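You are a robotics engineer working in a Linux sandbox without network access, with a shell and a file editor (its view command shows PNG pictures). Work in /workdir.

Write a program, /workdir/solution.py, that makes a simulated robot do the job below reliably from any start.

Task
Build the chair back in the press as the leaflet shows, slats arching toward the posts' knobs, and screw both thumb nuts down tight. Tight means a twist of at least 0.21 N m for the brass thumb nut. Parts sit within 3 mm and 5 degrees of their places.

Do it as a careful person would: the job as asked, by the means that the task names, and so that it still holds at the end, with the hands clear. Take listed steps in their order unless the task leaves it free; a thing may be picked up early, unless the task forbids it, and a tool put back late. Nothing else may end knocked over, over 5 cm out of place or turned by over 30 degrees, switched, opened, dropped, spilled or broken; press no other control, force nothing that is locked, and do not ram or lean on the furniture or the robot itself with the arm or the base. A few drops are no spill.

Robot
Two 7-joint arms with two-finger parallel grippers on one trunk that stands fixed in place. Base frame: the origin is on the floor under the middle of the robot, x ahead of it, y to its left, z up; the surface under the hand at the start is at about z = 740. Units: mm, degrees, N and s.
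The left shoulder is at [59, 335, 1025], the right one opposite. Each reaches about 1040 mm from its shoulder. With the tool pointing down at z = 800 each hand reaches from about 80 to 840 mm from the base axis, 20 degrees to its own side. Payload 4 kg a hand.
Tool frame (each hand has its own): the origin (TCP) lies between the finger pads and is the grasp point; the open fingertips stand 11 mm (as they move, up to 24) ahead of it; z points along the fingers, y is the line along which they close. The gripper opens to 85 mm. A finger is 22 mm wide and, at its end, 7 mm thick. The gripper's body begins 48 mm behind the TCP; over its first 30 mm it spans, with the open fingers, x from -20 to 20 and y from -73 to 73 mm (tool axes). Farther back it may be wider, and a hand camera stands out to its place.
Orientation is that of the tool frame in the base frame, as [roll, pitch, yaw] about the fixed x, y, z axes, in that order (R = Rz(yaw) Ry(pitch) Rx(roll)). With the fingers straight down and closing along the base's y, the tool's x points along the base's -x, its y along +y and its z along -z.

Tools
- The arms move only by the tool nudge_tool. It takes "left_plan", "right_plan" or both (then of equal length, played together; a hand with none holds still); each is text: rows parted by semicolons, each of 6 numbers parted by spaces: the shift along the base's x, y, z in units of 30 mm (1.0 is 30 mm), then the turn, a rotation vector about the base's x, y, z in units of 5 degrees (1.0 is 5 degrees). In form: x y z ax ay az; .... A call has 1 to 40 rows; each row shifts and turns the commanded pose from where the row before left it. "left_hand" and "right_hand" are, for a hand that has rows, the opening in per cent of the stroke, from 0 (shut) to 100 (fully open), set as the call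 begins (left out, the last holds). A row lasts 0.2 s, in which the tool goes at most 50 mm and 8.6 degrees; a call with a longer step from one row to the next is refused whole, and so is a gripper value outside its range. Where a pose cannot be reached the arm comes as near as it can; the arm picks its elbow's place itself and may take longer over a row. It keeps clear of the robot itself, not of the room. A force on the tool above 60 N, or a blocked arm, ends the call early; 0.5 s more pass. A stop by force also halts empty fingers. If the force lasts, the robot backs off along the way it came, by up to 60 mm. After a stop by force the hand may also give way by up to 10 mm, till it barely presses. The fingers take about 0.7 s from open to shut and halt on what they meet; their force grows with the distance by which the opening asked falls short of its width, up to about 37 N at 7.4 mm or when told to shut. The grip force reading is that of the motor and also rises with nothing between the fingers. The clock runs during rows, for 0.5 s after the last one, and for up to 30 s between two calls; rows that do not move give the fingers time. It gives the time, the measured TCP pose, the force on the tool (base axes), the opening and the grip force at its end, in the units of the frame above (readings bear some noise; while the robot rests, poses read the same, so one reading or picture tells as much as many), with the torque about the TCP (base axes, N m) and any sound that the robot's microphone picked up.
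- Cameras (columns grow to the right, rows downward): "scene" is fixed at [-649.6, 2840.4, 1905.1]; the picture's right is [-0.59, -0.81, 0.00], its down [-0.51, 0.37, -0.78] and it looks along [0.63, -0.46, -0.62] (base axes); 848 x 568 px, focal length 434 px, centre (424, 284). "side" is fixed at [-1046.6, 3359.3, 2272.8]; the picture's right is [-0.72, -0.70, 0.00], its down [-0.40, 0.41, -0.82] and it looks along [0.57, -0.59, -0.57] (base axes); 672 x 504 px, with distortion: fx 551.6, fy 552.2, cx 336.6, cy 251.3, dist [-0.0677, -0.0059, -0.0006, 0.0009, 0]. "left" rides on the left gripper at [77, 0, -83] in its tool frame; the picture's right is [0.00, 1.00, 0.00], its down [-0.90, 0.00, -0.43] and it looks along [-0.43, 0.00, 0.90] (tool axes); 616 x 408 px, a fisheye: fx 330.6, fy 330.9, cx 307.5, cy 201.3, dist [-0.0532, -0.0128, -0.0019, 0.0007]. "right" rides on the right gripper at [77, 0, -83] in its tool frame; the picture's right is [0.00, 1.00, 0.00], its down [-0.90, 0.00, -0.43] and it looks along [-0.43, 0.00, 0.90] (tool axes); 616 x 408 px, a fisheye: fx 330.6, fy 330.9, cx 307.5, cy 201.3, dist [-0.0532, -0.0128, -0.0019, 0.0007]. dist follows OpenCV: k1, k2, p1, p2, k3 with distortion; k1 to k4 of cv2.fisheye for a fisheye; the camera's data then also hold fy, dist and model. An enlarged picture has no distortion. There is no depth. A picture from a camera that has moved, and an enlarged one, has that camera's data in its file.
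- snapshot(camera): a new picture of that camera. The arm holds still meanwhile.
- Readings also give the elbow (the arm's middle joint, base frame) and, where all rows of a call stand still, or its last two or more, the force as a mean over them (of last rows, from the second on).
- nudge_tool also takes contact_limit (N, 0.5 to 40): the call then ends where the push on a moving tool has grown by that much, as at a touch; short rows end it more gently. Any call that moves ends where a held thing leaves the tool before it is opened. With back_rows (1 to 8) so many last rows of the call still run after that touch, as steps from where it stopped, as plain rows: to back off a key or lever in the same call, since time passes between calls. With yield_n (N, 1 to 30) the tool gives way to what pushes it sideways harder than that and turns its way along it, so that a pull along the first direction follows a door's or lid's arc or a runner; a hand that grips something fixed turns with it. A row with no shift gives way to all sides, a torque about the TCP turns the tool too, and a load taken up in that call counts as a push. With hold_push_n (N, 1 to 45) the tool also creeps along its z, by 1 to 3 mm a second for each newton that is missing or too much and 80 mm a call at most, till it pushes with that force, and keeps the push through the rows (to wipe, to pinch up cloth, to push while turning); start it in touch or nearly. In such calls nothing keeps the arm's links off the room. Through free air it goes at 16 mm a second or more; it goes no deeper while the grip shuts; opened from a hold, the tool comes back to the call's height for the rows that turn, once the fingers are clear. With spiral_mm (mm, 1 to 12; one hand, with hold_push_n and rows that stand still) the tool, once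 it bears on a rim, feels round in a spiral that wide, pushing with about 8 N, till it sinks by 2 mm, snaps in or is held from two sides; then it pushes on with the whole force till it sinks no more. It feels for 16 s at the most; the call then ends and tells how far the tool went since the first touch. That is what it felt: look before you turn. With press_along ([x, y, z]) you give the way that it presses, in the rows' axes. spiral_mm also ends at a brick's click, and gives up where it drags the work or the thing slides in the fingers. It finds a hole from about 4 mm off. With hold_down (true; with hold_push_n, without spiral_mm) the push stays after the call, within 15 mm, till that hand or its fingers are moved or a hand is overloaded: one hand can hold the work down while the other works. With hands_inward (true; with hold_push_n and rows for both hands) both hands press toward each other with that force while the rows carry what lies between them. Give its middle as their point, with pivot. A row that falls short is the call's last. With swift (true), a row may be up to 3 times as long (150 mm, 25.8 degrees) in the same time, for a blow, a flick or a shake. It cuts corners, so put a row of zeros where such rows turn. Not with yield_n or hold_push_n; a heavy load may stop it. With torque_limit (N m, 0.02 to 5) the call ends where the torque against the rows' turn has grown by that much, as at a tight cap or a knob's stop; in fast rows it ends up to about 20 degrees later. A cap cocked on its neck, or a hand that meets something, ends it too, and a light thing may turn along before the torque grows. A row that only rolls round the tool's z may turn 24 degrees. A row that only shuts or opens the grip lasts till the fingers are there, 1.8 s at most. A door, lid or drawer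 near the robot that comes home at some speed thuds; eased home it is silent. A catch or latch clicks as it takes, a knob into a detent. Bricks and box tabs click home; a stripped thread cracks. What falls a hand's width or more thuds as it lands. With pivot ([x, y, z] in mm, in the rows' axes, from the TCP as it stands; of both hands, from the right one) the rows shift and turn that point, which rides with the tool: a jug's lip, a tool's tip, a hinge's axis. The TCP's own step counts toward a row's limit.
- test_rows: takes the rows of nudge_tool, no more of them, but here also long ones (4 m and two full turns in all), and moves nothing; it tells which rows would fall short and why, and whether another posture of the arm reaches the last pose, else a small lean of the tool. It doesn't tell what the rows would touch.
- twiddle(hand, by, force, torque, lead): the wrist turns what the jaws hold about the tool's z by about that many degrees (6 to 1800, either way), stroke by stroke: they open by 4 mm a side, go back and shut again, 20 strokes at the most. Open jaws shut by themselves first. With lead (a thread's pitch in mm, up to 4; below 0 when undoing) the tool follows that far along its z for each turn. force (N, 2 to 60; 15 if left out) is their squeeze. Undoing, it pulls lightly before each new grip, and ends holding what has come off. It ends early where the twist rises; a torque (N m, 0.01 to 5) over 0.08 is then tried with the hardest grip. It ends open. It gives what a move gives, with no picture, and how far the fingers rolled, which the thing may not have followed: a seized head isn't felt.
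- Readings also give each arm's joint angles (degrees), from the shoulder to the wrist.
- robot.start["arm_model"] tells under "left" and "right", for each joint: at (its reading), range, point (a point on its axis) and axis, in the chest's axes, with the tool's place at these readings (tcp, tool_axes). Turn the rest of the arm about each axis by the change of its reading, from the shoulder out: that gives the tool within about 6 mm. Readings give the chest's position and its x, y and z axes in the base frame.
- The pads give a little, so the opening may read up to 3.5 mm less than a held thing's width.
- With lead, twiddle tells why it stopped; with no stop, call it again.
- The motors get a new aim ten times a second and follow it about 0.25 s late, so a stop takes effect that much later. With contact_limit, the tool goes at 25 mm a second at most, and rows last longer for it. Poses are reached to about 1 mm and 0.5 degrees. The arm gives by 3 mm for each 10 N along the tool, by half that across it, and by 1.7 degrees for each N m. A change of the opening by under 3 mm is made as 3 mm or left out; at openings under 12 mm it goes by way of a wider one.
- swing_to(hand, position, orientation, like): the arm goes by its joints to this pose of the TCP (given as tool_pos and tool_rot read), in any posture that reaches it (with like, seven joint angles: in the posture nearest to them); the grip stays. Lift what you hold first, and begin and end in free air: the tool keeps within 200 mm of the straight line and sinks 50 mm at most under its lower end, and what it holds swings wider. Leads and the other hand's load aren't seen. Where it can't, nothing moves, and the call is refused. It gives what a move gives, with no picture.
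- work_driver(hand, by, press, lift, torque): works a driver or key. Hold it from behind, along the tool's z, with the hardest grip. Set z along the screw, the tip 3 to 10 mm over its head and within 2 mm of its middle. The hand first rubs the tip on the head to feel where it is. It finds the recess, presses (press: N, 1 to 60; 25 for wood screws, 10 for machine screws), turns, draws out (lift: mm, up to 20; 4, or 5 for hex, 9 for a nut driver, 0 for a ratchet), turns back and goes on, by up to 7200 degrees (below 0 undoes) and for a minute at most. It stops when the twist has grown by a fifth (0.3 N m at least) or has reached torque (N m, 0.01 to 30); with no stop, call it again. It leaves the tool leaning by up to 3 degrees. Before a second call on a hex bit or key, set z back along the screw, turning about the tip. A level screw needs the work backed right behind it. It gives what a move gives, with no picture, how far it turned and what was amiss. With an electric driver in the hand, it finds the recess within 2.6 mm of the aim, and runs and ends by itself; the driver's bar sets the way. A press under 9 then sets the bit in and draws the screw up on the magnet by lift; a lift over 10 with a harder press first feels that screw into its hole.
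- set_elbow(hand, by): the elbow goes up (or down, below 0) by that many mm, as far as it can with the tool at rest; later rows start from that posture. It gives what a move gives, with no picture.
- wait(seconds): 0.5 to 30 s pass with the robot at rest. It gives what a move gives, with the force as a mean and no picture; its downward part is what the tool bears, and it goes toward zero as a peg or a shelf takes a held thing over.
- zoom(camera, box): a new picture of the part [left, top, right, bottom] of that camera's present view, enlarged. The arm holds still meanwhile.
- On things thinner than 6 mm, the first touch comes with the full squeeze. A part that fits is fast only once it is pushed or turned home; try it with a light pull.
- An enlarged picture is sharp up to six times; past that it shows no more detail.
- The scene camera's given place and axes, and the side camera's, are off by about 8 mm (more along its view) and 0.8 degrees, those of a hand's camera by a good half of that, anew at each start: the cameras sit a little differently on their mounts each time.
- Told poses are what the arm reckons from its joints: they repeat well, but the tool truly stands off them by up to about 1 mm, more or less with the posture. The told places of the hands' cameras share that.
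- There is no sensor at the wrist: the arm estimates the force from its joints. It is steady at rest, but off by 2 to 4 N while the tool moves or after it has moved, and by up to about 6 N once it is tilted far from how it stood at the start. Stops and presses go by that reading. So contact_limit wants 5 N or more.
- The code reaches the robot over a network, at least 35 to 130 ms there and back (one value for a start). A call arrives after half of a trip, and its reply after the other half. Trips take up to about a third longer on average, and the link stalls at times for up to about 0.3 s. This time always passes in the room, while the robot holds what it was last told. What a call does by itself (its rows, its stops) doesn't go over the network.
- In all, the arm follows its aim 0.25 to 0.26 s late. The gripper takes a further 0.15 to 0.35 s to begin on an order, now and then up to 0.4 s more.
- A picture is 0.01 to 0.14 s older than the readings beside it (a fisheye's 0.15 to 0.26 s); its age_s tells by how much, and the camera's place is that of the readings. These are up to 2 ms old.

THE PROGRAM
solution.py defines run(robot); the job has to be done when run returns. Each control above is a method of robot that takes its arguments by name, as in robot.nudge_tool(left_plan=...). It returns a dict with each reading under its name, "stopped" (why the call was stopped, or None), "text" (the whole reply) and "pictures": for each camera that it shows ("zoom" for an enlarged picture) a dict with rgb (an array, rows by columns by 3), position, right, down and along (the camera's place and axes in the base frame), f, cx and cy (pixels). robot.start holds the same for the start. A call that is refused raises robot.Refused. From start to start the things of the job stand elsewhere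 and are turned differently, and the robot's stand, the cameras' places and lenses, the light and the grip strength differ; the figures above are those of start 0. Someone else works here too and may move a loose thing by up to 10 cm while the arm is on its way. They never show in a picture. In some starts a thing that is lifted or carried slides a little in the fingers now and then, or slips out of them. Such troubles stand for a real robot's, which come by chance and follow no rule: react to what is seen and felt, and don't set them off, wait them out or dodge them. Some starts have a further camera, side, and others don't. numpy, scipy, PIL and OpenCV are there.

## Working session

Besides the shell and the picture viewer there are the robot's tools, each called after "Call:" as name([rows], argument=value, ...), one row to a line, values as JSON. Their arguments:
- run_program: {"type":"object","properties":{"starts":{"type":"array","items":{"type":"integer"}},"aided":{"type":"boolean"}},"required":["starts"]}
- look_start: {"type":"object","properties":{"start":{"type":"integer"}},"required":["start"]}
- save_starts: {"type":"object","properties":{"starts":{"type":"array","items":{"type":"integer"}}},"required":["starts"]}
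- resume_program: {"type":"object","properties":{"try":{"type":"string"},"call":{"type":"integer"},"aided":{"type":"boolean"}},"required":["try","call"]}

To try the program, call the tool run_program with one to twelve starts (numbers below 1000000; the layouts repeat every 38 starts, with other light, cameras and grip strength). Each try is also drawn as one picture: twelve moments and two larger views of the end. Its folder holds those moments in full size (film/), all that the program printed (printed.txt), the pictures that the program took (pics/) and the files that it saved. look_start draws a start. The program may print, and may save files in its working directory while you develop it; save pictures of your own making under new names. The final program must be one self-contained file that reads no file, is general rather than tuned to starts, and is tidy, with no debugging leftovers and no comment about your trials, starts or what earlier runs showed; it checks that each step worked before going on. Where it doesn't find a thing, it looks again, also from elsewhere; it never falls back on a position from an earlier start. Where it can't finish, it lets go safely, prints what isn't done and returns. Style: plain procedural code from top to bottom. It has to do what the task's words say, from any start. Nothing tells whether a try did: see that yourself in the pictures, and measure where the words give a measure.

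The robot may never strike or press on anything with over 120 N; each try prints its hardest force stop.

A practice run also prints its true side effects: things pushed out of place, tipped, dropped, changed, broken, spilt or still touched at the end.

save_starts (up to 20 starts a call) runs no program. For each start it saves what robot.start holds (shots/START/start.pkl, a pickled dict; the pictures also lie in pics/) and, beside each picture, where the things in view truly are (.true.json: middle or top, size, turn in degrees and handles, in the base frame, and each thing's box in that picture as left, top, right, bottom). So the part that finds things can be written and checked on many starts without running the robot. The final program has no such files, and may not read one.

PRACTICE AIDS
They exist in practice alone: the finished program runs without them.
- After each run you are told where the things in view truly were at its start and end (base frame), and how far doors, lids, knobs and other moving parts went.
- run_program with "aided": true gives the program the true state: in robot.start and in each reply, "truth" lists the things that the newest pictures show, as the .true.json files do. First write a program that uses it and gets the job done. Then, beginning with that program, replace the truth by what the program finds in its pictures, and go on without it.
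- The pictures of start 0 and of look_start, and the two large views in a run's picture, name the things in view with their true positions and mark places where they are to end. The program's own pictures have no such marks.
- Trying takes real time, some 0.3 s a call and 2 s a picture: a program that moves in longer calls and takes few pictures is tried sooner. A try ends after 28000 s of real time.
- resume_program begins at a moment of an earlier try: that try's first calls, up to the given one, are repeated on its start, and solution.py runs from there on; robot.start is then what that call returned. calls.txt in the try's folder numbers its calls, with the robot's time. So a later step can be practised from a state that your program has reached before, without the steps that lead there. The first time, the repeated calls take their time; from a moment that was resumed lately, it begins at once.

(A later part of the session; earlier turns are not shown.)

```bash
cd /workdir && grep -E "TRIAL|RESULT|BACK|stopped|Trouble" runs/039_start75/log.txt | cut -c1-250; cat src/z_log.py; cat lg.sh
```

```text
TRIAL (2.5, 0, 0) True [([705.0, 11.0, 1005.0], -90.0, 1)]
RESULT True [([704.0, 10.0, 959.0], -90.0, 1)]
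BACK [([703.0, 10.0, 1017.0], -90.0, 0)]
TRIAL (0, 2.3, 0) True [([703.0, 12.0, 1005.0], -90.0, 0)]
RESULT True [([703.0, 11.0, 959.0], -90.0, 0)]
BACK [([703.0, 11.0, 1018.0], -90.0, 1)]
TRIAL (1.5, 0, 0.5) True [([704.0, 12.0, 1005.0], -90.0, 0)]
RESULT True [([704.0, 11.0, 958.0], -90.0, 0)]
BACK [([703.0, 11.0, 1021.0], -90.0, 1)]
TRIAL (0, 0, 0.8) True [([703.0, 11.0, 1005.0], -89.0, 1)]
RESULT False [([703.0, 11.0, 959.0], -90.0, 1)]
BACK [([704.0, 11.0, 1027.0], -90.0, 1)]
TRIAL (-2, -2, 0.3) True [([701.0, 9.0, 1004.0], -90.0, 1)]
RESULT False [([702.0, 10.0, 959.0], -90.0, 1)]
BACK [([703.0, 11.0, 1032.0], -90.0, 1)]
TRIAL (-1, 1, -0.7) True [([702.0, 13.0, 1002.0], -91.0, 1)]
RESULT True [([703.0, 11.0, 956.0], -90.0, 1)]
BACK [([704.0, 8.0, 1010.0], -90.0, 8)]
   #502 809s nudge r [704.9, 0.3, 1026.6] [-177.8, -50.9, 87.9] F [-0.6, -3.9, -10.9] T [0.21, -0.29, 0.08] w 30.0 J [7, 54, 0, 44, -51, 79, 90]  STOP stopped in row 3 (right hand): the arm was blocked; the commanded pose is now the measured one
   #503 811s nudge r [707.4, 1.6, 1026.0] [179.0, -47.4, 89.7] F [-0.6, -3.1, -8.3] T [0.11, -0.08, 0.12] w 30.0 J [9, 53, 0, 44, -48, 77, 89]  STOP stopped in row 4 (right hand): the arm was blocked; the commanded pose is now the measured one
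TRIAL (0, -2.3, 0) False [([703.0, 9.0, 1002.0], -90.0, 6)]
RESULT False [([702.0, 9.0, 987.0], -90.0, 3)]
BACK [([702.0, 8.0, 1011.0], -90.0, 4)]
# ---- dev logging
import pickle, time, traceback
np.set_printoptions(precision=2, suppress=True, linewidth=200)
LOGF=[None]; NCALL=[0]; NFIT=[0]; TRUE={}; T0=time.time()
def log(*a):
    if LOGF[0] is None: LOGF[0]=open('log.txt','w')
    print(*a,file=LOGF[0],flush=True)
def ps(p): return '(%.1f %.1f %.1f y%.1f t%.1f)'%(*p[:3,3],yaw_of(p),tilt_of(p))
_call = call
def call(control, **a):
    try: r = _call(control, **a)
    except NOW['robot'].Refused as e:
        log('   REFUSED',control,e,{k:np.round(v).tolist() for k,v in a.items() if k in('position','orientation','like','box')}); raise
    NCALL[0]+=1
    h = a.get('hand') or ('left' if 'left_plan' in a else 'right' if 'right_plan' in a else None)
    if h:
        opts={k:v for k,v in a.items() if k not in ('hand','left_plan','right_plan','position','orientation','like')}
        ex=[l for l in r['text'].split('\n') if l and not l.startswith(('left_','right_','clock','chest','left joints','right joints','stops so','hardest press'))]
        log('   #%d %.0fs %s %s'%(NCALL[0],r['clock'],control[:5],h[0]), r[h+'_tool_pos'], r[h+'_tool_rot'], 'F', r[h+'_force'], 'T',r[h+'_ft_torque'],'w', r[h+'_gripper_width'], 'J', [int(v) for v in r[h+'_joint angles']], {k:(round(v,2) if isinstance(v,float) else v) for k,v in opts.items()} or '', ('STOP ' if r['stopped'] else '')+' | '.join(ex)[:300])
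    return r
_as_shot=as_shot
def as_shot(picture,hand):
    s=_as_shot(picture,hand); s['call']=NCALL[0]; s['truth']=NOW.get('truth'); return s
KINDS={'ash chair post':'post','short oak rung':'rung','arched cherry slat':'slat','walnut saddle block':'saddle','press bar':'bar','steel washer':'washer','brass thumb nut':'nut','parts block':'rack','washer rest':'rest'}
def nearest_truth(pose,shots,kind=None):
    best=None
    for s in shots:
        for t in s.get('truth') or []:
            if kind and KINDS.get(t['name'])!=kind: continue
            c=pose[:3,3]+(6.3*pose[:3,0] if 'slat' in t['name'] else 0); d=c-t['centre']
            if best is None or size(d)<best[0]: best=(size(d),d,t)
    return '' if best is None or best[0]>150 else 'true %s d%s y%s t%s'%(KINDS.get(best[2]['name'],best[2]['name']),best[1].round(1),best[2]['yaw'],best[2]['tilt'])
_fit=fit
def fit(part,pose,shots,free,others=(),scanned=3):
    import sys
    t=time.time(); r=_fit(part,pose,shots,free,others,scanned); f=sys._getframe(1)
    while f.f_code.co_name.startswith('<') or f.f_code.co_name=='fit_near_or_far': f=f.f_back
    name=f.f_locals.get('each') or f.f_locals.get('name') or ''; NFIT[0]+=1
    log('  fit%d %s %s %s sure %.2f ev %.0f moved %s -> %s %s [%.1fs]'%(NFIT[0],f.f_code.co_name,name,''.join(s['hand'][0] for s in shots),r[1],r[2],gap(pose,r[0]).round(1),ps(r[0]),nearest_truth(r[0],shots,kind_of(name)) if name and f.f_code.co_name!='bearings' else '',time.time()-t))
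    for s in shots:
        if not s.get('saved'):
            pickle.dump({k:v for k,v in s.items() if k!='tone'},open('shot%d%s.pkl'%(s['call'],s['hand'][0]),'wb')); s['saved']=1
    key=lambda p: next((k for k,v in PARTS.items() if v is p),None) or {k:v for k,v in p.items()}
    pickle.dump(dict(part=key(part),pose=pose,shots=[('%d%s'%(s['call'],s['hand'][0]),s['told'],s['arms']) for s in shots],free=free,others=[(key(p),q) for p,q in others],scanned=scanned,result=r,mount={k:v.copy() for k,v in MOUNT_ERROR.items()}),open('fit%d.pkl'%NFIT[0],'wb'))
    return r
def traced(name,show=lambda a,r:''):
    fn=globals()[name]
    def wrap(*a,**k):
        t=time.time()
        try: r=fn(*a,**k)
        except Trouble as e:
            log('  !! %s raised %r'%(name,e)); raise
        log(' %s %s [%.1fs]'%(name,show(a,r),time.time()-t)); return r
    globals()[name]=wrap
traced('spot',lambda a,r:a[0]+' '+' '.join('%.2f(%d %d %d)'%(s,*p[:2,3],yaw_of(p)) for s,p in r))
traced('calibrate',lambda a,r:'%s %s %s'%(ps(THINGS['press']),MOUNT_ERROR['right'],MOUNT_ERROR['left']))
traced('choose_grasp',lambda a,r:a[0]+(' none' if r is None else ' %s cost %.1f w%g/%g/%g pick %s place %s'%(r['hand'],r['cost'],r['width'],r['pick width'],r['place width'],ps(r['pick']@turn(x=180)),ps(r['goal']@inv(r['held'])@turn(x=180)))))
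traced('look_at',lambda a,r:'%s %s cost %.1f'%(a[0],r,view_cost(a[0],tool(a[0])[None],a[1],np.array(a[2],float),a[3])[0]))
traced('route',lambda a,r:'%s %s'%(a[0],None if r is None else len(r)))
traced('plan_drag',lambda a,r:'%s %s %s'%(r[0],ps(r[1][1]),r[2])); traced('go',lambda a,r:a[0]); traced('search'); traced('take'); traced('put'); traced('free_hand'); traced('set_down'); traced('audit'); traced('hunt',lambda a,r:ps(THINGS[a[0]])); traced('look_round',lambda a,r:'none' if r is None else ps(r)); traced('put_back'); traced('goes_in',lambda a,r:str(r)); traced('examine',lambda a,r:'none' if r is None else ps(r)); traced('plan_stopover',lambda a,r:'none' if r is None else ps(r['goal'])); traced('build')
traced('sits',lambda a,r:'%s %s %s'%(a[0],r,gap(a[2],a[1]).round(1)))
traced('plan_strokes',lambda a,r:str(r)); traced('measure_nut',lambda a,r:'sunk %.2f'%a[1]['sunk']); traced('stroke',lambda a,r:'%s %s'%(a[2],r)); traced('screw')
def save_state():
    state=dict(THINGS=THINGS,BUILT={n:[k for k,s in enumerate(STEPS) if s is t][0] for n,t in BUILT.items()},RIDERS=RIDERS,MOUNT_ERROR=MOUNT_ERROR,AIM=AIM,LAST_SEEN=LAST_SEEN,FALLEN=FALLEN,TURNING=TURNING,LENS={h:{k:v for k,v in l.items() if k not in('rgb','tone','truth')} for h,l in LENS.items()},NOW={k:v for k,v in NOW.items() if k not in('robot','pictures','truth')})
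    pickle.dump(state,open('state%d.pkl'%NCALL[0],'wb'))
_search=search
def search():
    save_state()
    log('=== %d built, at call %d clock %.0f real %.0f missing %s'%(len(BUILT),NCALL[0],NOW['clock'],time.time()-T0,missing()))
    if len(BUILT)>=STOP_AFTER: raise SystemExit
    return _search()
_swing=swing
def swing(hand,goal):
    r=_swing(hand,goal)
    if not r: log('  SWING OFF',hand,goal.round(),joints(hand).round())
    return r
STOP_AFTER=99
_run=run
def run(robot):
    try: _run(robot)
    except SystemExit: pass
    except Exception: log(traceback.format_exc()); print(traceback.format_exc()[-600:])
    log('=== end clock %.0f real %.0f'%(NOW['clock'],time.time()-T0))
#!/bin/bash
# lg.sh run start from-pattern [calls]
f=runs/$(printf %03d $1)_start$2/log.txt
if [ -n "$4" ]; then sed -n "/$3/,\$p" $f; else sed -n "/$3/,\$p" $f | grep -vE '^   #|^ route . ?|^ search|^ go |^ take|^ put |^ sits .* True' | sed 's/ \[[0-9.]*s\]$//'; fi | cut -c1-${W:-200}
```

```bash
cd /workdir && W=230 ./lg.sh 39 75 'TRIAL (1.5' 1 | sed -n 1,110p | grep -v "^ route" | cut -c1-230
```

```text
TRIAL (1.5, 0, 0.5) True [([704.0, 12.0, 1005.0], -90.0, 0)]
   #419 634s nudge r [702.4, 0.8, 1006.1] [179.3, -54.8, 90.7] F [3.1, -3.8, -4.5] T [0.6, 0.0, 0.5] w 30.0 J [6, 54, -1, 50, -55, 74, 99] {'contact_limit': 30} 
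   #420 638s nudge r [703.4, 1.0, 1004.2] [179.6, -54.9, 90.5] F [-1.8, -5.9, -1.0] T [0.37, 0.06, 0.46] w 30.0 J [6, 55, -2, 50, -55, 75, 98] {'contact_limit': 30} 
  fit21 slide_on  rrl sure 0.57 ev 93 moved [ 0.1  0.4  0.2 -0.1  0.  -0.3] -> (703.7 9.4 990.8 y90.1 t0.0)  [0.1s]
   #424 646s nudge r [703.5, 1.0, 971.6] [179.4, -54.9, 90.7] F [-1.7, -6.5, -1.8] T [0.31, -0.11, -0.06] w 30.0 J [6, 56, -1, 52, -56, 72, 102] {'contact_limit': 22} 
  fit22 measure_hold bar rrl sure 0.52 ev 68 moved [ 0.2  1.1 -0.4 -0.1 -0.1 -0.1] -> (703.8 10.1 957.5 y90.3 t0.2) true bar d[-0.2 -0.9 -0.5] y-90.0 t0 [0.1s]
  fit23 measure_hold bar rrl sure 0.55 ev 92 moved [ 0.   0.6  0.   0.2  0.  -0.4] -> (703.7 9.6 957.9 y90.0 t0.2) true bar d[-0.3 -1.4 -0.1] y-90.0 t0 [0.1s]
 sits bar True [ 0.9 -0.5  1.9  0.2 -0.1  0.1] [0.0s]
 goes_in True [18.7s]
RESULT True [([704.0, 11.0, 958.0], -90.0, 0)]
   #429 656s nudge r [703.3, 0.9, 1006.9] [179.7, -54.8, 90.3] F [-1.9, -5.4, -4.3] T [0.39, -0.01, -0.4] w 30.0 J [6, 54, -1, 50, -55, 75, 98] {'contact_limit': 15} 
   #430 664s nudge r [703.1, 1.8, 1034.9] [179.5, -54.8, 90.6] F [1.8, -1.0, -4.2] T [0.31, 0.17, 0.03] w 30.0 J [6, 53, -1, 47, -54, 77, 95] {'contact_limit': 15} 
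   #431 665s nudge r [703.1, 1.8, 1034.7] [179.6, -54.8, 90.6] F [1.6, -1.2, -3.9] T [0.29, 0.14, 0.0] w 30.0 J [6, 53, -1, 47, -54, 77, 95] {'contact_limit': 15} 
BACK [([703.0, 11.0, 1021.0], -90.0, 1)]
   #433 666s nudge r [702.8, 1.9, 1052.1] [179.5, -54.8, 90.6] F [1.4, -2.8, -3.8] T [0.31, 0.08, -0.03] w 30.0 J [6, 53, -1, 45, -54, 78, 93]  
   #434 668s nudge r [703.0, 34.1, 1051.1] [179.6, -54.9, 90.5] F [0.0, -2.1, -2.9] T [0.08, -0.07, 0.09] w 30.0 J [9, 54, -1, 43, -54, 77, 90]  
 look_at left True cost 0.4 [0.2s]
  fit24 bearings  rr sure 0.00 ev -inf moved [0. 0. 0. 0. 0. 0.] -> (702.8 10.1 946.0 y0.0 t0.0)  [0.0s]
  fit25 bearings  l sure 0.50 ev 66 moved [ 0.4  0.9  0.2  0.   0.  -0.1] -> (689.8 271.0 946.2 y-0.1 t0.0)  [0.1s]
  fit26 measure_hold bar rrl sure 0.43 ev 69 moved [-0.1 -0.8 -0.1  1.2  0.1  0.1] -> (703.1 41.9 1037.3 y90.0 t1.4) true bar d[ 0.1 -1.1 -0.7] y-90.0 t1 [0.1s]
  fit27 measure_hold bar rrl sure 0.42 ev 68 moved [-0.1 -0.9 -0.4  1.3  0.1  0.1] -> (703.1 41.8 1037.1 y90.0 t1.5) true bar d[ 0.1 -1.2 -0.9] y-90.0 t1 [0.1s]
   #438 670s nudge r [703.4, 3.5, 1027.3] [179.8, -53.3, 91.0] F [0.0, -0.5, -2.9] T [0.26, -0.17, 0.26] w 30.0 J [7, 54, 0, 45, -54, 78, 94]  
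   #439 671s nudge r [702.6, 2.8, 1019.2] [179.0, -53.4, 91.6] F [-0.6, -1.5, -4.4] T [0.48, -0.19, 0.13] w 30.0 J [7, 54, 0, 47, -54, 77, 96]  
   #440 672s nudge r [702.8, 1.9, 1018.8] [179.2, -53.8, 91.4] F [0.0, -2.0, -4.3] T [0.55, -0.12, 0.12] w 30.0 J [7, 54, 0, 47, -54, 77, 96]  
TRIAL (0, 0, 0.8) True [([703.0, 11.0, 1005.0], -89.0, 1)]
   #442 680s nudge r [701.9, 1.4, 1007.8] [179.3, -53.7, 90.8] F [1.5, -2.9, -3.4] T [0.4, -0.01, -0.5] w 30.0 J [6, 54, -1, 50, -54, 75, 97] {'contact_limit': 30} 
   #443 684s nudge r [703.7, 1.6, 1004.9] [179.5, -53.5, 91.1] F [0.3, -4.5, -2.7] T [0.49, 0.01, -0.11] w 30.0 J [6, 55, -1, 48, -54, 75, 97] {'contact_limit': 30} 
  fit28 slide_on  rrl sure 0.54 ev 89 moved [ 0.1  0.8 -0.3 -0.9  0.  -0.4] -> (703.8 9.9 990.7 y90.1 t0.9)  [0.1s]
   #447 693s nudge r [703.4, 1.4, 972.5] [179.5, -53.6, 91.1] F [-1.4, -3.9, -0.2] T [0.11, 0.06, -0.6] w 30.0 J [7, 56, 0, 51, -55, 73, 101] {'contact_limit': 22} 
  fit29 measure_hold bar rrl sure 0.54 ev 92 moved [-0.   0.8 -0.3 -0.2  0.  -0.5] -> (703.4 9.7 958.2 y90.1 t1.0) true bar d[ 0.4 -0.3 -0.8] y-90.0 t1 [0.1s]
  fit30 measure_hold bar rrl sure 0.54 ev 93 moved [-0.   0.8 -0.3 -0.2  0.  -0.5] -> (703.4 9.8 958.2 y90.1 t1.0) true bar d[ 0.4 -0.2 -0.8] y-90.0 t1 [0.1s]
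 sits bar False [ 0.6 -0.4  2.2 -1.   0.   0.2] [0.0s]
 goes_in False [22.6s]
RESULT False [([703.0, 11.0, 959.0], -90.0, 1)]
   #452 702s nudge r [704.6, 1.2, 1011.9] [179.6, -53.8, 90.9] F [-1.2, -3.0, -5.8] T [0.61, -0.28, -0.4] w 30.0 J [6, 55, 0, 48, -54, 76, 97] {'contact_limit': 15} 
   #453 711s nudge r [704.3, 2.2, 1039.1] [179.5, -53.6, 91.0] F [0.6, -0.5, -3.8] T [0.19, 0.03, 0.24] w 30.0 J [6, 54, 0, 44, -53, 79, 93] {'contact_limit': 15} 
   #454 712s nudge r [704.3, 2.3, 1040.5] [179.4, -53.6, 91.1] F [0.4, -1.7, -4.7] T [0.38, 0.06, 0.27] w 30.0 J [7, 54, 0, 44, -53, 79, 93] {'contact_limit': 15} 
BACK [([704.0, 11.0, 1027.0], -90.0, 1)]
   #456 713s nudge r [703.4, 2.0, 1057.3] [179.4, -53.6, 91.1] F [-1.7, -1.5, -5.5] T [0.47, -0.32, -0.25] w 30.0 J [7, 53, 0, 42, -53, 80, 91]  
   #457 715s nudge r [702.4, 34.3, 1057.8] [179.2, -54.6, 91.2] F [-0.4, -0.4, -3.2] T [0.25, -0.13, -0.06] w 30.0 J [9, 54, -1, 42, -53, 78, 90]  
 look_at left True cost 0.4 [0.2s]
  fit31 bearings  rr sure 0.00 ev -inf moved [0. 0. 0. 0. 0. 0.] -> (702.8 10.1 946.0 y0.0 t0.0)  [0.0s]
  fit32 bearings  l sure 0.52 ev 67 moved [ 0.4  0.9  0.1  0.   0.  -0.1] -> (689.7 271.0 946.1 y-0.1 t0.0)  [0.1s]
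  fit33 measure_hold bar rrl sure 0.50 ev 77 moved [-0.  -0.7  0.9  1.2  0.2 -0.1] -> (702.4 42.2 1044.5 y89.9 t1.3) true bar d[ 0.4 -0.8  0.5] y-90.0 t1 [0.1s]
  fit34 measure_hold bar rrl sure 0.42 ev 71 moved [-0.  -1.2  0.1  1.5  0.1 -0.1] -> (702.5 41.7 1043.8 y89.9 t1.6) true bar d[ 0.5 -1.3 -0.2] y-90.0 t1 [0.1s]
   #461 717s nudge r [701.4, 0.6, 1031.7] [179.4, -53.3, 91.5] F [0.3, -0.6, -4.0] T [0.29, 0.09, 0.14] w 30.0 J [7, 54, 0, 46, -54, 79, 95]  
   #462 718s nudge r [700.2, 1.2, 1021.1] [179.1, -53.2, 91.3] F [1.2, 0.4, -4.3] T [0.39, 0.17, 0.14] w 30.0 J [7, 53, 0, 48, -54, 77, 96]  
   #463 719s nudge r [700.9, 0.6, 1017.8] [179.2, -53.2, 91.7] F [-0.6, -2.7, -4.4] T [0.69, -0.08, -0.04] w 30.0 J [7, 54, 0, 47, -54, 77, 96]  
TRIAL (-2, -2, 0.3) True [([701.0, 9.0, 1004.0], -90.0, 1)]
   #465 727s nudge r [698.1, 0.7, 1007.4] [178.9, -53.7, 92.2] F [0.9, -0.1, -3.9] T [0.82, -0.05, 0.02] w 30.0 J [6, 54, -1, 50, -54, 76, 98] {'contact_limit': 30} 
   #466 732s nudge r [702.5, 0.9, 1003.4] [178.8, -53.3, 91.5] F [2.1, -0.9, -2.8] T [0.66, -0.16, -0.45] w 30.0 J [6, 54, -1, 50, -54, 75, 98] {'contact_limit': 30} 
  fit35 slide_on  rrl sure 0.52 ev 86 moved [ 0.   0.3 -0.8  1.2  0.   0.2] -> (702.6 8.8 989.2 y90.0 t1.2)  [0.1s]
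   #470 740s nudge r [702.4, 1.1, 972.6] [178.8, -53.2, 91.6] F [3.8, -0.1, -1.6] T [0.41, -0.05, -0.33] w 30.0 J [6, 56, -1, 52, -54, 72, 101] {'contact_limit': 22} 
  fit36 measure_hold bar rrl sure 0.55 ev 89 moved [-0.   0.6 -0.8  0.4  0.   0. ] -> (702.4 9.3 958.3 y90.0 t1.5) true bar d[ 0.4 -0.7 -0.7] y-90.0 t1 [0.1s]
  fit37 measure_hold bar rrl sure 0.55 ev 89 moved [-0.   0.6 -1.   0.5  0.   0. ] -> (702.4 9.3 958.2 y90.0 t1.6) true bar d[ 0.4 -0.7 -0.8] y-90.0 t1 [0.1s]
 sits bar False [-0.4 -0.8  2.3  1.5 -0.2  0.1] [0.0s]
 goes_in False [19.7s]
RESULT False [([702.0, 10.0, 959.0], -90.0, 1)]
   #475 749s nudge r [703.7, 0.8, 1015.6] [178.9, -52.9, 91.6] F [-0.7, -1.1, -5.5] T [0.36, -0.02, -0.04] w 30.0 J [7, 54, 0, 47, -53, 76, 96] {'contact_limit': 15} 
   #476 758s nudge r [701.6, 1.7, 1044.5] [179.0, -52.9, 91.6] F [0.1, -2.2, -4.6] T [0.63, -0.14, 0.14] w 30.0 J [7, 53, -1, 44, -52, 79, 93] {'contact_limit': 15} 
   #477 759s nudge r [702.7, 2.1, 1045.6] [179.0, -52.9, 91.6] F [-0.1, -2.9, -3.8] T [0.5, -0.34, 0.11] w 30.0 J [7, 53, -1, 44, -52, 79, 92] {'contact_limit': 15} 
BACK [([703.0, 11.0, 1032.0], -90.0, 1)]
   #479 761s nudge r [703.1, 2.2, 1063.8] [178.9, -52.9, 91.7] F [-0.6, -1.2, -5.4] T [0.6, -0.16, -0.16] w 30.0 J [7, 53, -1, 41, -52, 81, 90]  
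   #480 762s nudge r [703.0, 35.2, 1064.0] [178.9, -51.6, 91.6] F [-0.9, -2.2, -3.0] T [0.45, -0.25, -0.01] w 30.0 J [10, 54, 0, 38, -51, 80, 86]  
 look_at left True cost 0.4 [0.2s]
  fit38 bearings  rr sure 0.00 ev -inf moved [0. 0. 0. 0. 0. 0.] -> (702.8 10.1 946.0 y0.0 t0.0)  [0.0s]
  fit39 bearings  l sure 0.51 ev 56 moved [ 0.4  0.9  0.1  0.   0.  -0.1] -> (689.8 271.1 946.1 y-0.1 t0.0)  [0.0s]
  fit40 measure_hold bar rrl sure 0.44 ev 74 moved [-0.1 -0.9 -0.   0.1  0.1  0.1] -> (703.0 42.1 1049.5 y90.2 t0.0) true bar d[-0.  -1.9 -0.5] y-90.0 t1 [0.1s]
  fit41 measure_hold bar rrl sure 0.43 ev 74 moved [-0.  -1.  -0.1  0.2  0.1  0.1] -> (703.0 42.0 1049.3 y90.2 t0.1) true bar d[-0.  -2.  -0.7] y-90.0 t1 [0.1s]
   #484 764s nudge r [701.4, 5.1, 1039.3] [178.9, -51.5, 90.9] F [0.7, -1.1, -2.6] T [0.24, -0.1, 0.33] w 30.0 J [8, 52, 1, 45, -53, 78, 92]  
   #485 765s nudge r [701.8, 4.5, 1023.4] [178.9, -51.4, 90.4] F [-0.2, -1.6, -3.5] T [0.39, 0.04, 0.1] w 30.0 J [8, 52, 0, 48, -53, 76, 94]  
   #486 766s nudge r [702.1, 4.6, 1019.2] [178.9, -51.5, 90.3] F [-0.5, -2.1, -4.0] T [0.5, -0.08, 0.16] w 30.0 J [8, 53, 0, 48, -53, 75, 94]  
TRIAL (-1, 1, -0.7) True [([702.0, 13.0, 1002.0], -91.0, 1)]
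   #488 775s nudge r [702.0, 2.2, 1007.6] [178.5, -51.8, 90.8] F [6.8, -2.1, -4.8] T [0.46, -0.2, 0.16] w 30.0 J [7, 53, 0, 50, -53, 74, 96] {'contact_limit': 30} 
   #489 779s nudge r [702.6, 2.4, 1004.6] [179.2, -51.9, 90.2] F [-0.5, -5.9, -5.1] T [0.6, -0.06, 0.06] w 30.0 J [7, 54, -1, 50, -53, 74, 96] {'contact_limit': 30} 
  fit42 slide_on  rrl sure 0.54 ev 50 moved [-0.4  1.  -2.3 -1.2 -0.   0.3] -> (702.3 10.3 987.7 y89.3 t0.9)  [0.1s]
   #493 788s nudge r [702.5, 2.4, 973.8] [179.0, -52.3, 90.4] F [0.3, -5.2, -2.9] T [0.66, -0.1, 0.21] w 30.0 J [7, 55, 0, 53, -55, 72, 100] {'contact_limit': 22} 
  fit43 measure_hold bar rrl sure 0.55 ev 78 moved [-0.2  0.6 -2.4  0.1  0.   0.7] -> (702.4 10.1 956.9 y89.7 t0.3) true bar d[-0.6 -0.9  0.9] y-90.0 t1 [0.1s]
  fit44 measure_hold bar rrl sure 0.54 ev 88 moved [ 0.   0.5 -3.2  0.4 -0.   0.8] -> (702.6 10.0 956.1 y89.9 t0.0) true bar d[-0.4 -1.   0.1] y-90.0 t1 [0.1s]
 sits bar True [-0.4 -0.   0.9 -0.3  0.1 -0.1] [0.0s]
 goes_in True [19.8s]
RESULT True [([703.0, 11.0, 956.0], -90.0, 1)]
   #498 797s nudge r [702.9, 0.3, 1019.3] [179.1, -52.8, 90.5] F [0.5, -4.3, -6.9] T [0.65, -0.16, 0.12] w 30.0 J [7, 53, 0, 49, -54, 76, 96] {'contact_limit': 15} 
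   #499 805s nudge r [703.7, -0.3, 1027.8] [-179.1, -51.8, 89.0] F [2.2, -7.5, -15.8] T [0.3, -0.24, 0.38] w 30.0 J [7, 53, 0, 45, -52, 78, 92] {'contact_limit': 15} 
   #500 807s nudge r [704.6, -0.2, 1028.1] [-178.9, -51.7, 88.7] F [1.1, -5.5, -15.6] T [0.45, -0.26, 0.35] w 30.0 J [7, 54, 0, 45, -52, 78, 92] {'contact_limit': 15} 
BACK [([704.0, 8.0, 1010.0], -90.0, 8)]
   #502 809s nudge r [704.9, 0.3, 1026.6] [-177.8, -50.9, 87.9] F [-0.6, -3.9, -10.9] T [0.21, -0.29, 0.08] w 30.0 J [7, 54, 0, 44, -51, 79, 90]  STOP stopped in row 3 (right hand): the arm was blocked; the commanded pose is now t
   #503 811s nudge r [707.4, 1.6, 1026.0] [179.0, -47.4, 89.7] F [-0.6, -3.1, -8.3] T [0.11, -0.08, 0.12] w 30.0 J [9, 53, 0, 44, -48, 77, 89]  STOP stopped in row 4 (right hand): the arm was blocked; the commanded pose is now the
 look_at left True cost 0.4 [0.1s]
  fit45 bearings  rr sure 0.00 ev -inf moved [0. 0. 0. 0. 0. 0.] -> (702.8 10.1 946.0 y0.0 t0.0)  [0.0s]
  fit46 bearings  l sure 0.56 ev 116 moved [ 0.2  0.4 -0.1  0.   0.   0.1] -> (689.5 270.6 945.9 y0.1 t0.0)  [0.1s]
  fit47 measure_hold bar rrl sure 0.17 ev -13 moved [-0.1  1.3 -0.4 -0.1  0.   0.1] -> (707.4 9.1 1008.1 y89.1 t5.4) true bar d[-0.6  1.1  2.1] y-91.0 t7 [0.1s]
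  fit48 measure_hold bar rrl sure 0.16 ev 13 moved [-0.1 -6.5  0.4  4.5 -0.1 -0.2] -> (707.3 1.3 1009.0 y88.8 t0.8) true bar d[-0.7 -6.7  3. ] y-91.0 t7 [0.1s]
   #507 813s nudge r [702.5, 0.8, 1020.2] [178.5, -52.6, 91.3] F [0.6, -1.7, -3.4] T [0.38, -0.21, 0.36] w 30.0 J [6, 53, -2, 48, -52, 75, 95]  
   #508 814s nudge r [703.6, 0.7, 1020.2] [178.7, -52.8, 90.8] F [2.5, -1.1, -4.0] T [0.47, -0.1, 0.54] w 30.0 J [6, 53, -2, 48, -52, 75, 95]  
   #509 815s nudge r [702.6, 0.7, 1020.5] [178.7, -53.0, 90.9] F [0.8, 0.4, -3.6] T [0.4, -0.09, 0.43] w 30.0 J [6, 53, -2, 49, -52, 75, 95]  
TRIAL (0, -2.3, 0) False [([703.0, 9.0, 1002.0], -90.0, 6)]
   #511 823s nudge r [699.4, 1.2, 1009.9] [178.7, -52.9, 91.4] F [1.6, 1.8, -3.2] T [0.4, -0.26, 0.53] w 30.0 J [6, 53, -3, 50, -51, 74, 97] {'contact_limit': 30} 
   #512 827s nudge r [702.1, 1.5, 1007.0] [178.9, -52.8, 90.7] F [0.7, 2.7, -2.7] T [0.21, -0.06, 0.32] w 30.0 J [6, 54, -3, 50, -51, 73, 96] {'contact_limit': 30} 
  fit49 slide_on  rrl sure 0.52 ev 83 moved [ 0.3 -0.5 -1.7  4.3  0.   0.2] -> (702.4 8.8 988.5 y90.1 t4.5)  [0.0s]
   #516 836s nudge r [698.7, 2.0, 1006.2] [178.8, -50.3, 91.5] F [2.9, 1.9, -4.8] T [0.93, -0.11, 0.55] w 30.0 J [6, 53, -3, 49, -49, 74, 95] {'contact_limit': 30} 
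   #517 841s nudge r [701.5, 2.4, 1005.7] [179.3, -48.9, 90.4] F [-0.2, 2.1, -4.4] T [0.71, -0.1, 0.18] w 30.0 J [7, 53, -3, 48, -47, 74, 93] {'contact_limit': 30} 
  fit50 slide_on  rrl sure 0.52 ev 75 moved [ 0.2 -0.1 -1.9  3.2  0.   0.2] -> (701.6 9.0 986.5 y90.2 t3.8)  [0.1s]
   #521 850s nudge r [697.9, 2.7, 1007.0] [178.8, -46.3, 91.5] F [2.8, 4.3, -5.1] T [0.68, 0.09, 0.56] w 30.0 J [8, 53, -2, 46, -45, 75, 91] {'contact_limit': 30} 
   #522 854s nudge r [702.2, 2.8, 1006.8] [179.3, -45.2, 90.3] F [-1.3, 2.2, -4.1] T [0.54, -0.02, -0.12] w 30.0 J [10, 53, 1, 45, -46, 76, 90] {'contact_limit': 30} 
  fit51 slide_on  rrl sure 0.53 ev 69 moved [ 0.3  0.5 -2.4  3.4 -0.   0.2] -> (702.4 8.8 986.7 y90.0 t3.5)  [0.1s]
  fit52 measure_hold bar rrl sure 0.52 ev 66 moved [ 0.2  0.5 -2.6  0.1 -0.1  0.1] -> (702.3 8.8 986.5 y90.0 t3.6) true bar d[ 0.3 -0.2 -0.5] y-90.0 t3 [0.1s]
  fit53 measure_hold bar rrl sure 0.52 ev 66 moved [ 0.2  0.5 -2.9  0.1 -0.1  0.2] -> (702.3 8.8 986.3 y90.0 t3.6) true bar d[ 0.3 -0.2 -0.7] y-90.0 t3 [0.1s]
 sits bar False [-0.5 -1.3 30.5  3.5  0.1  0.1] [0.0s]
 goes_in False [35.5s]
```

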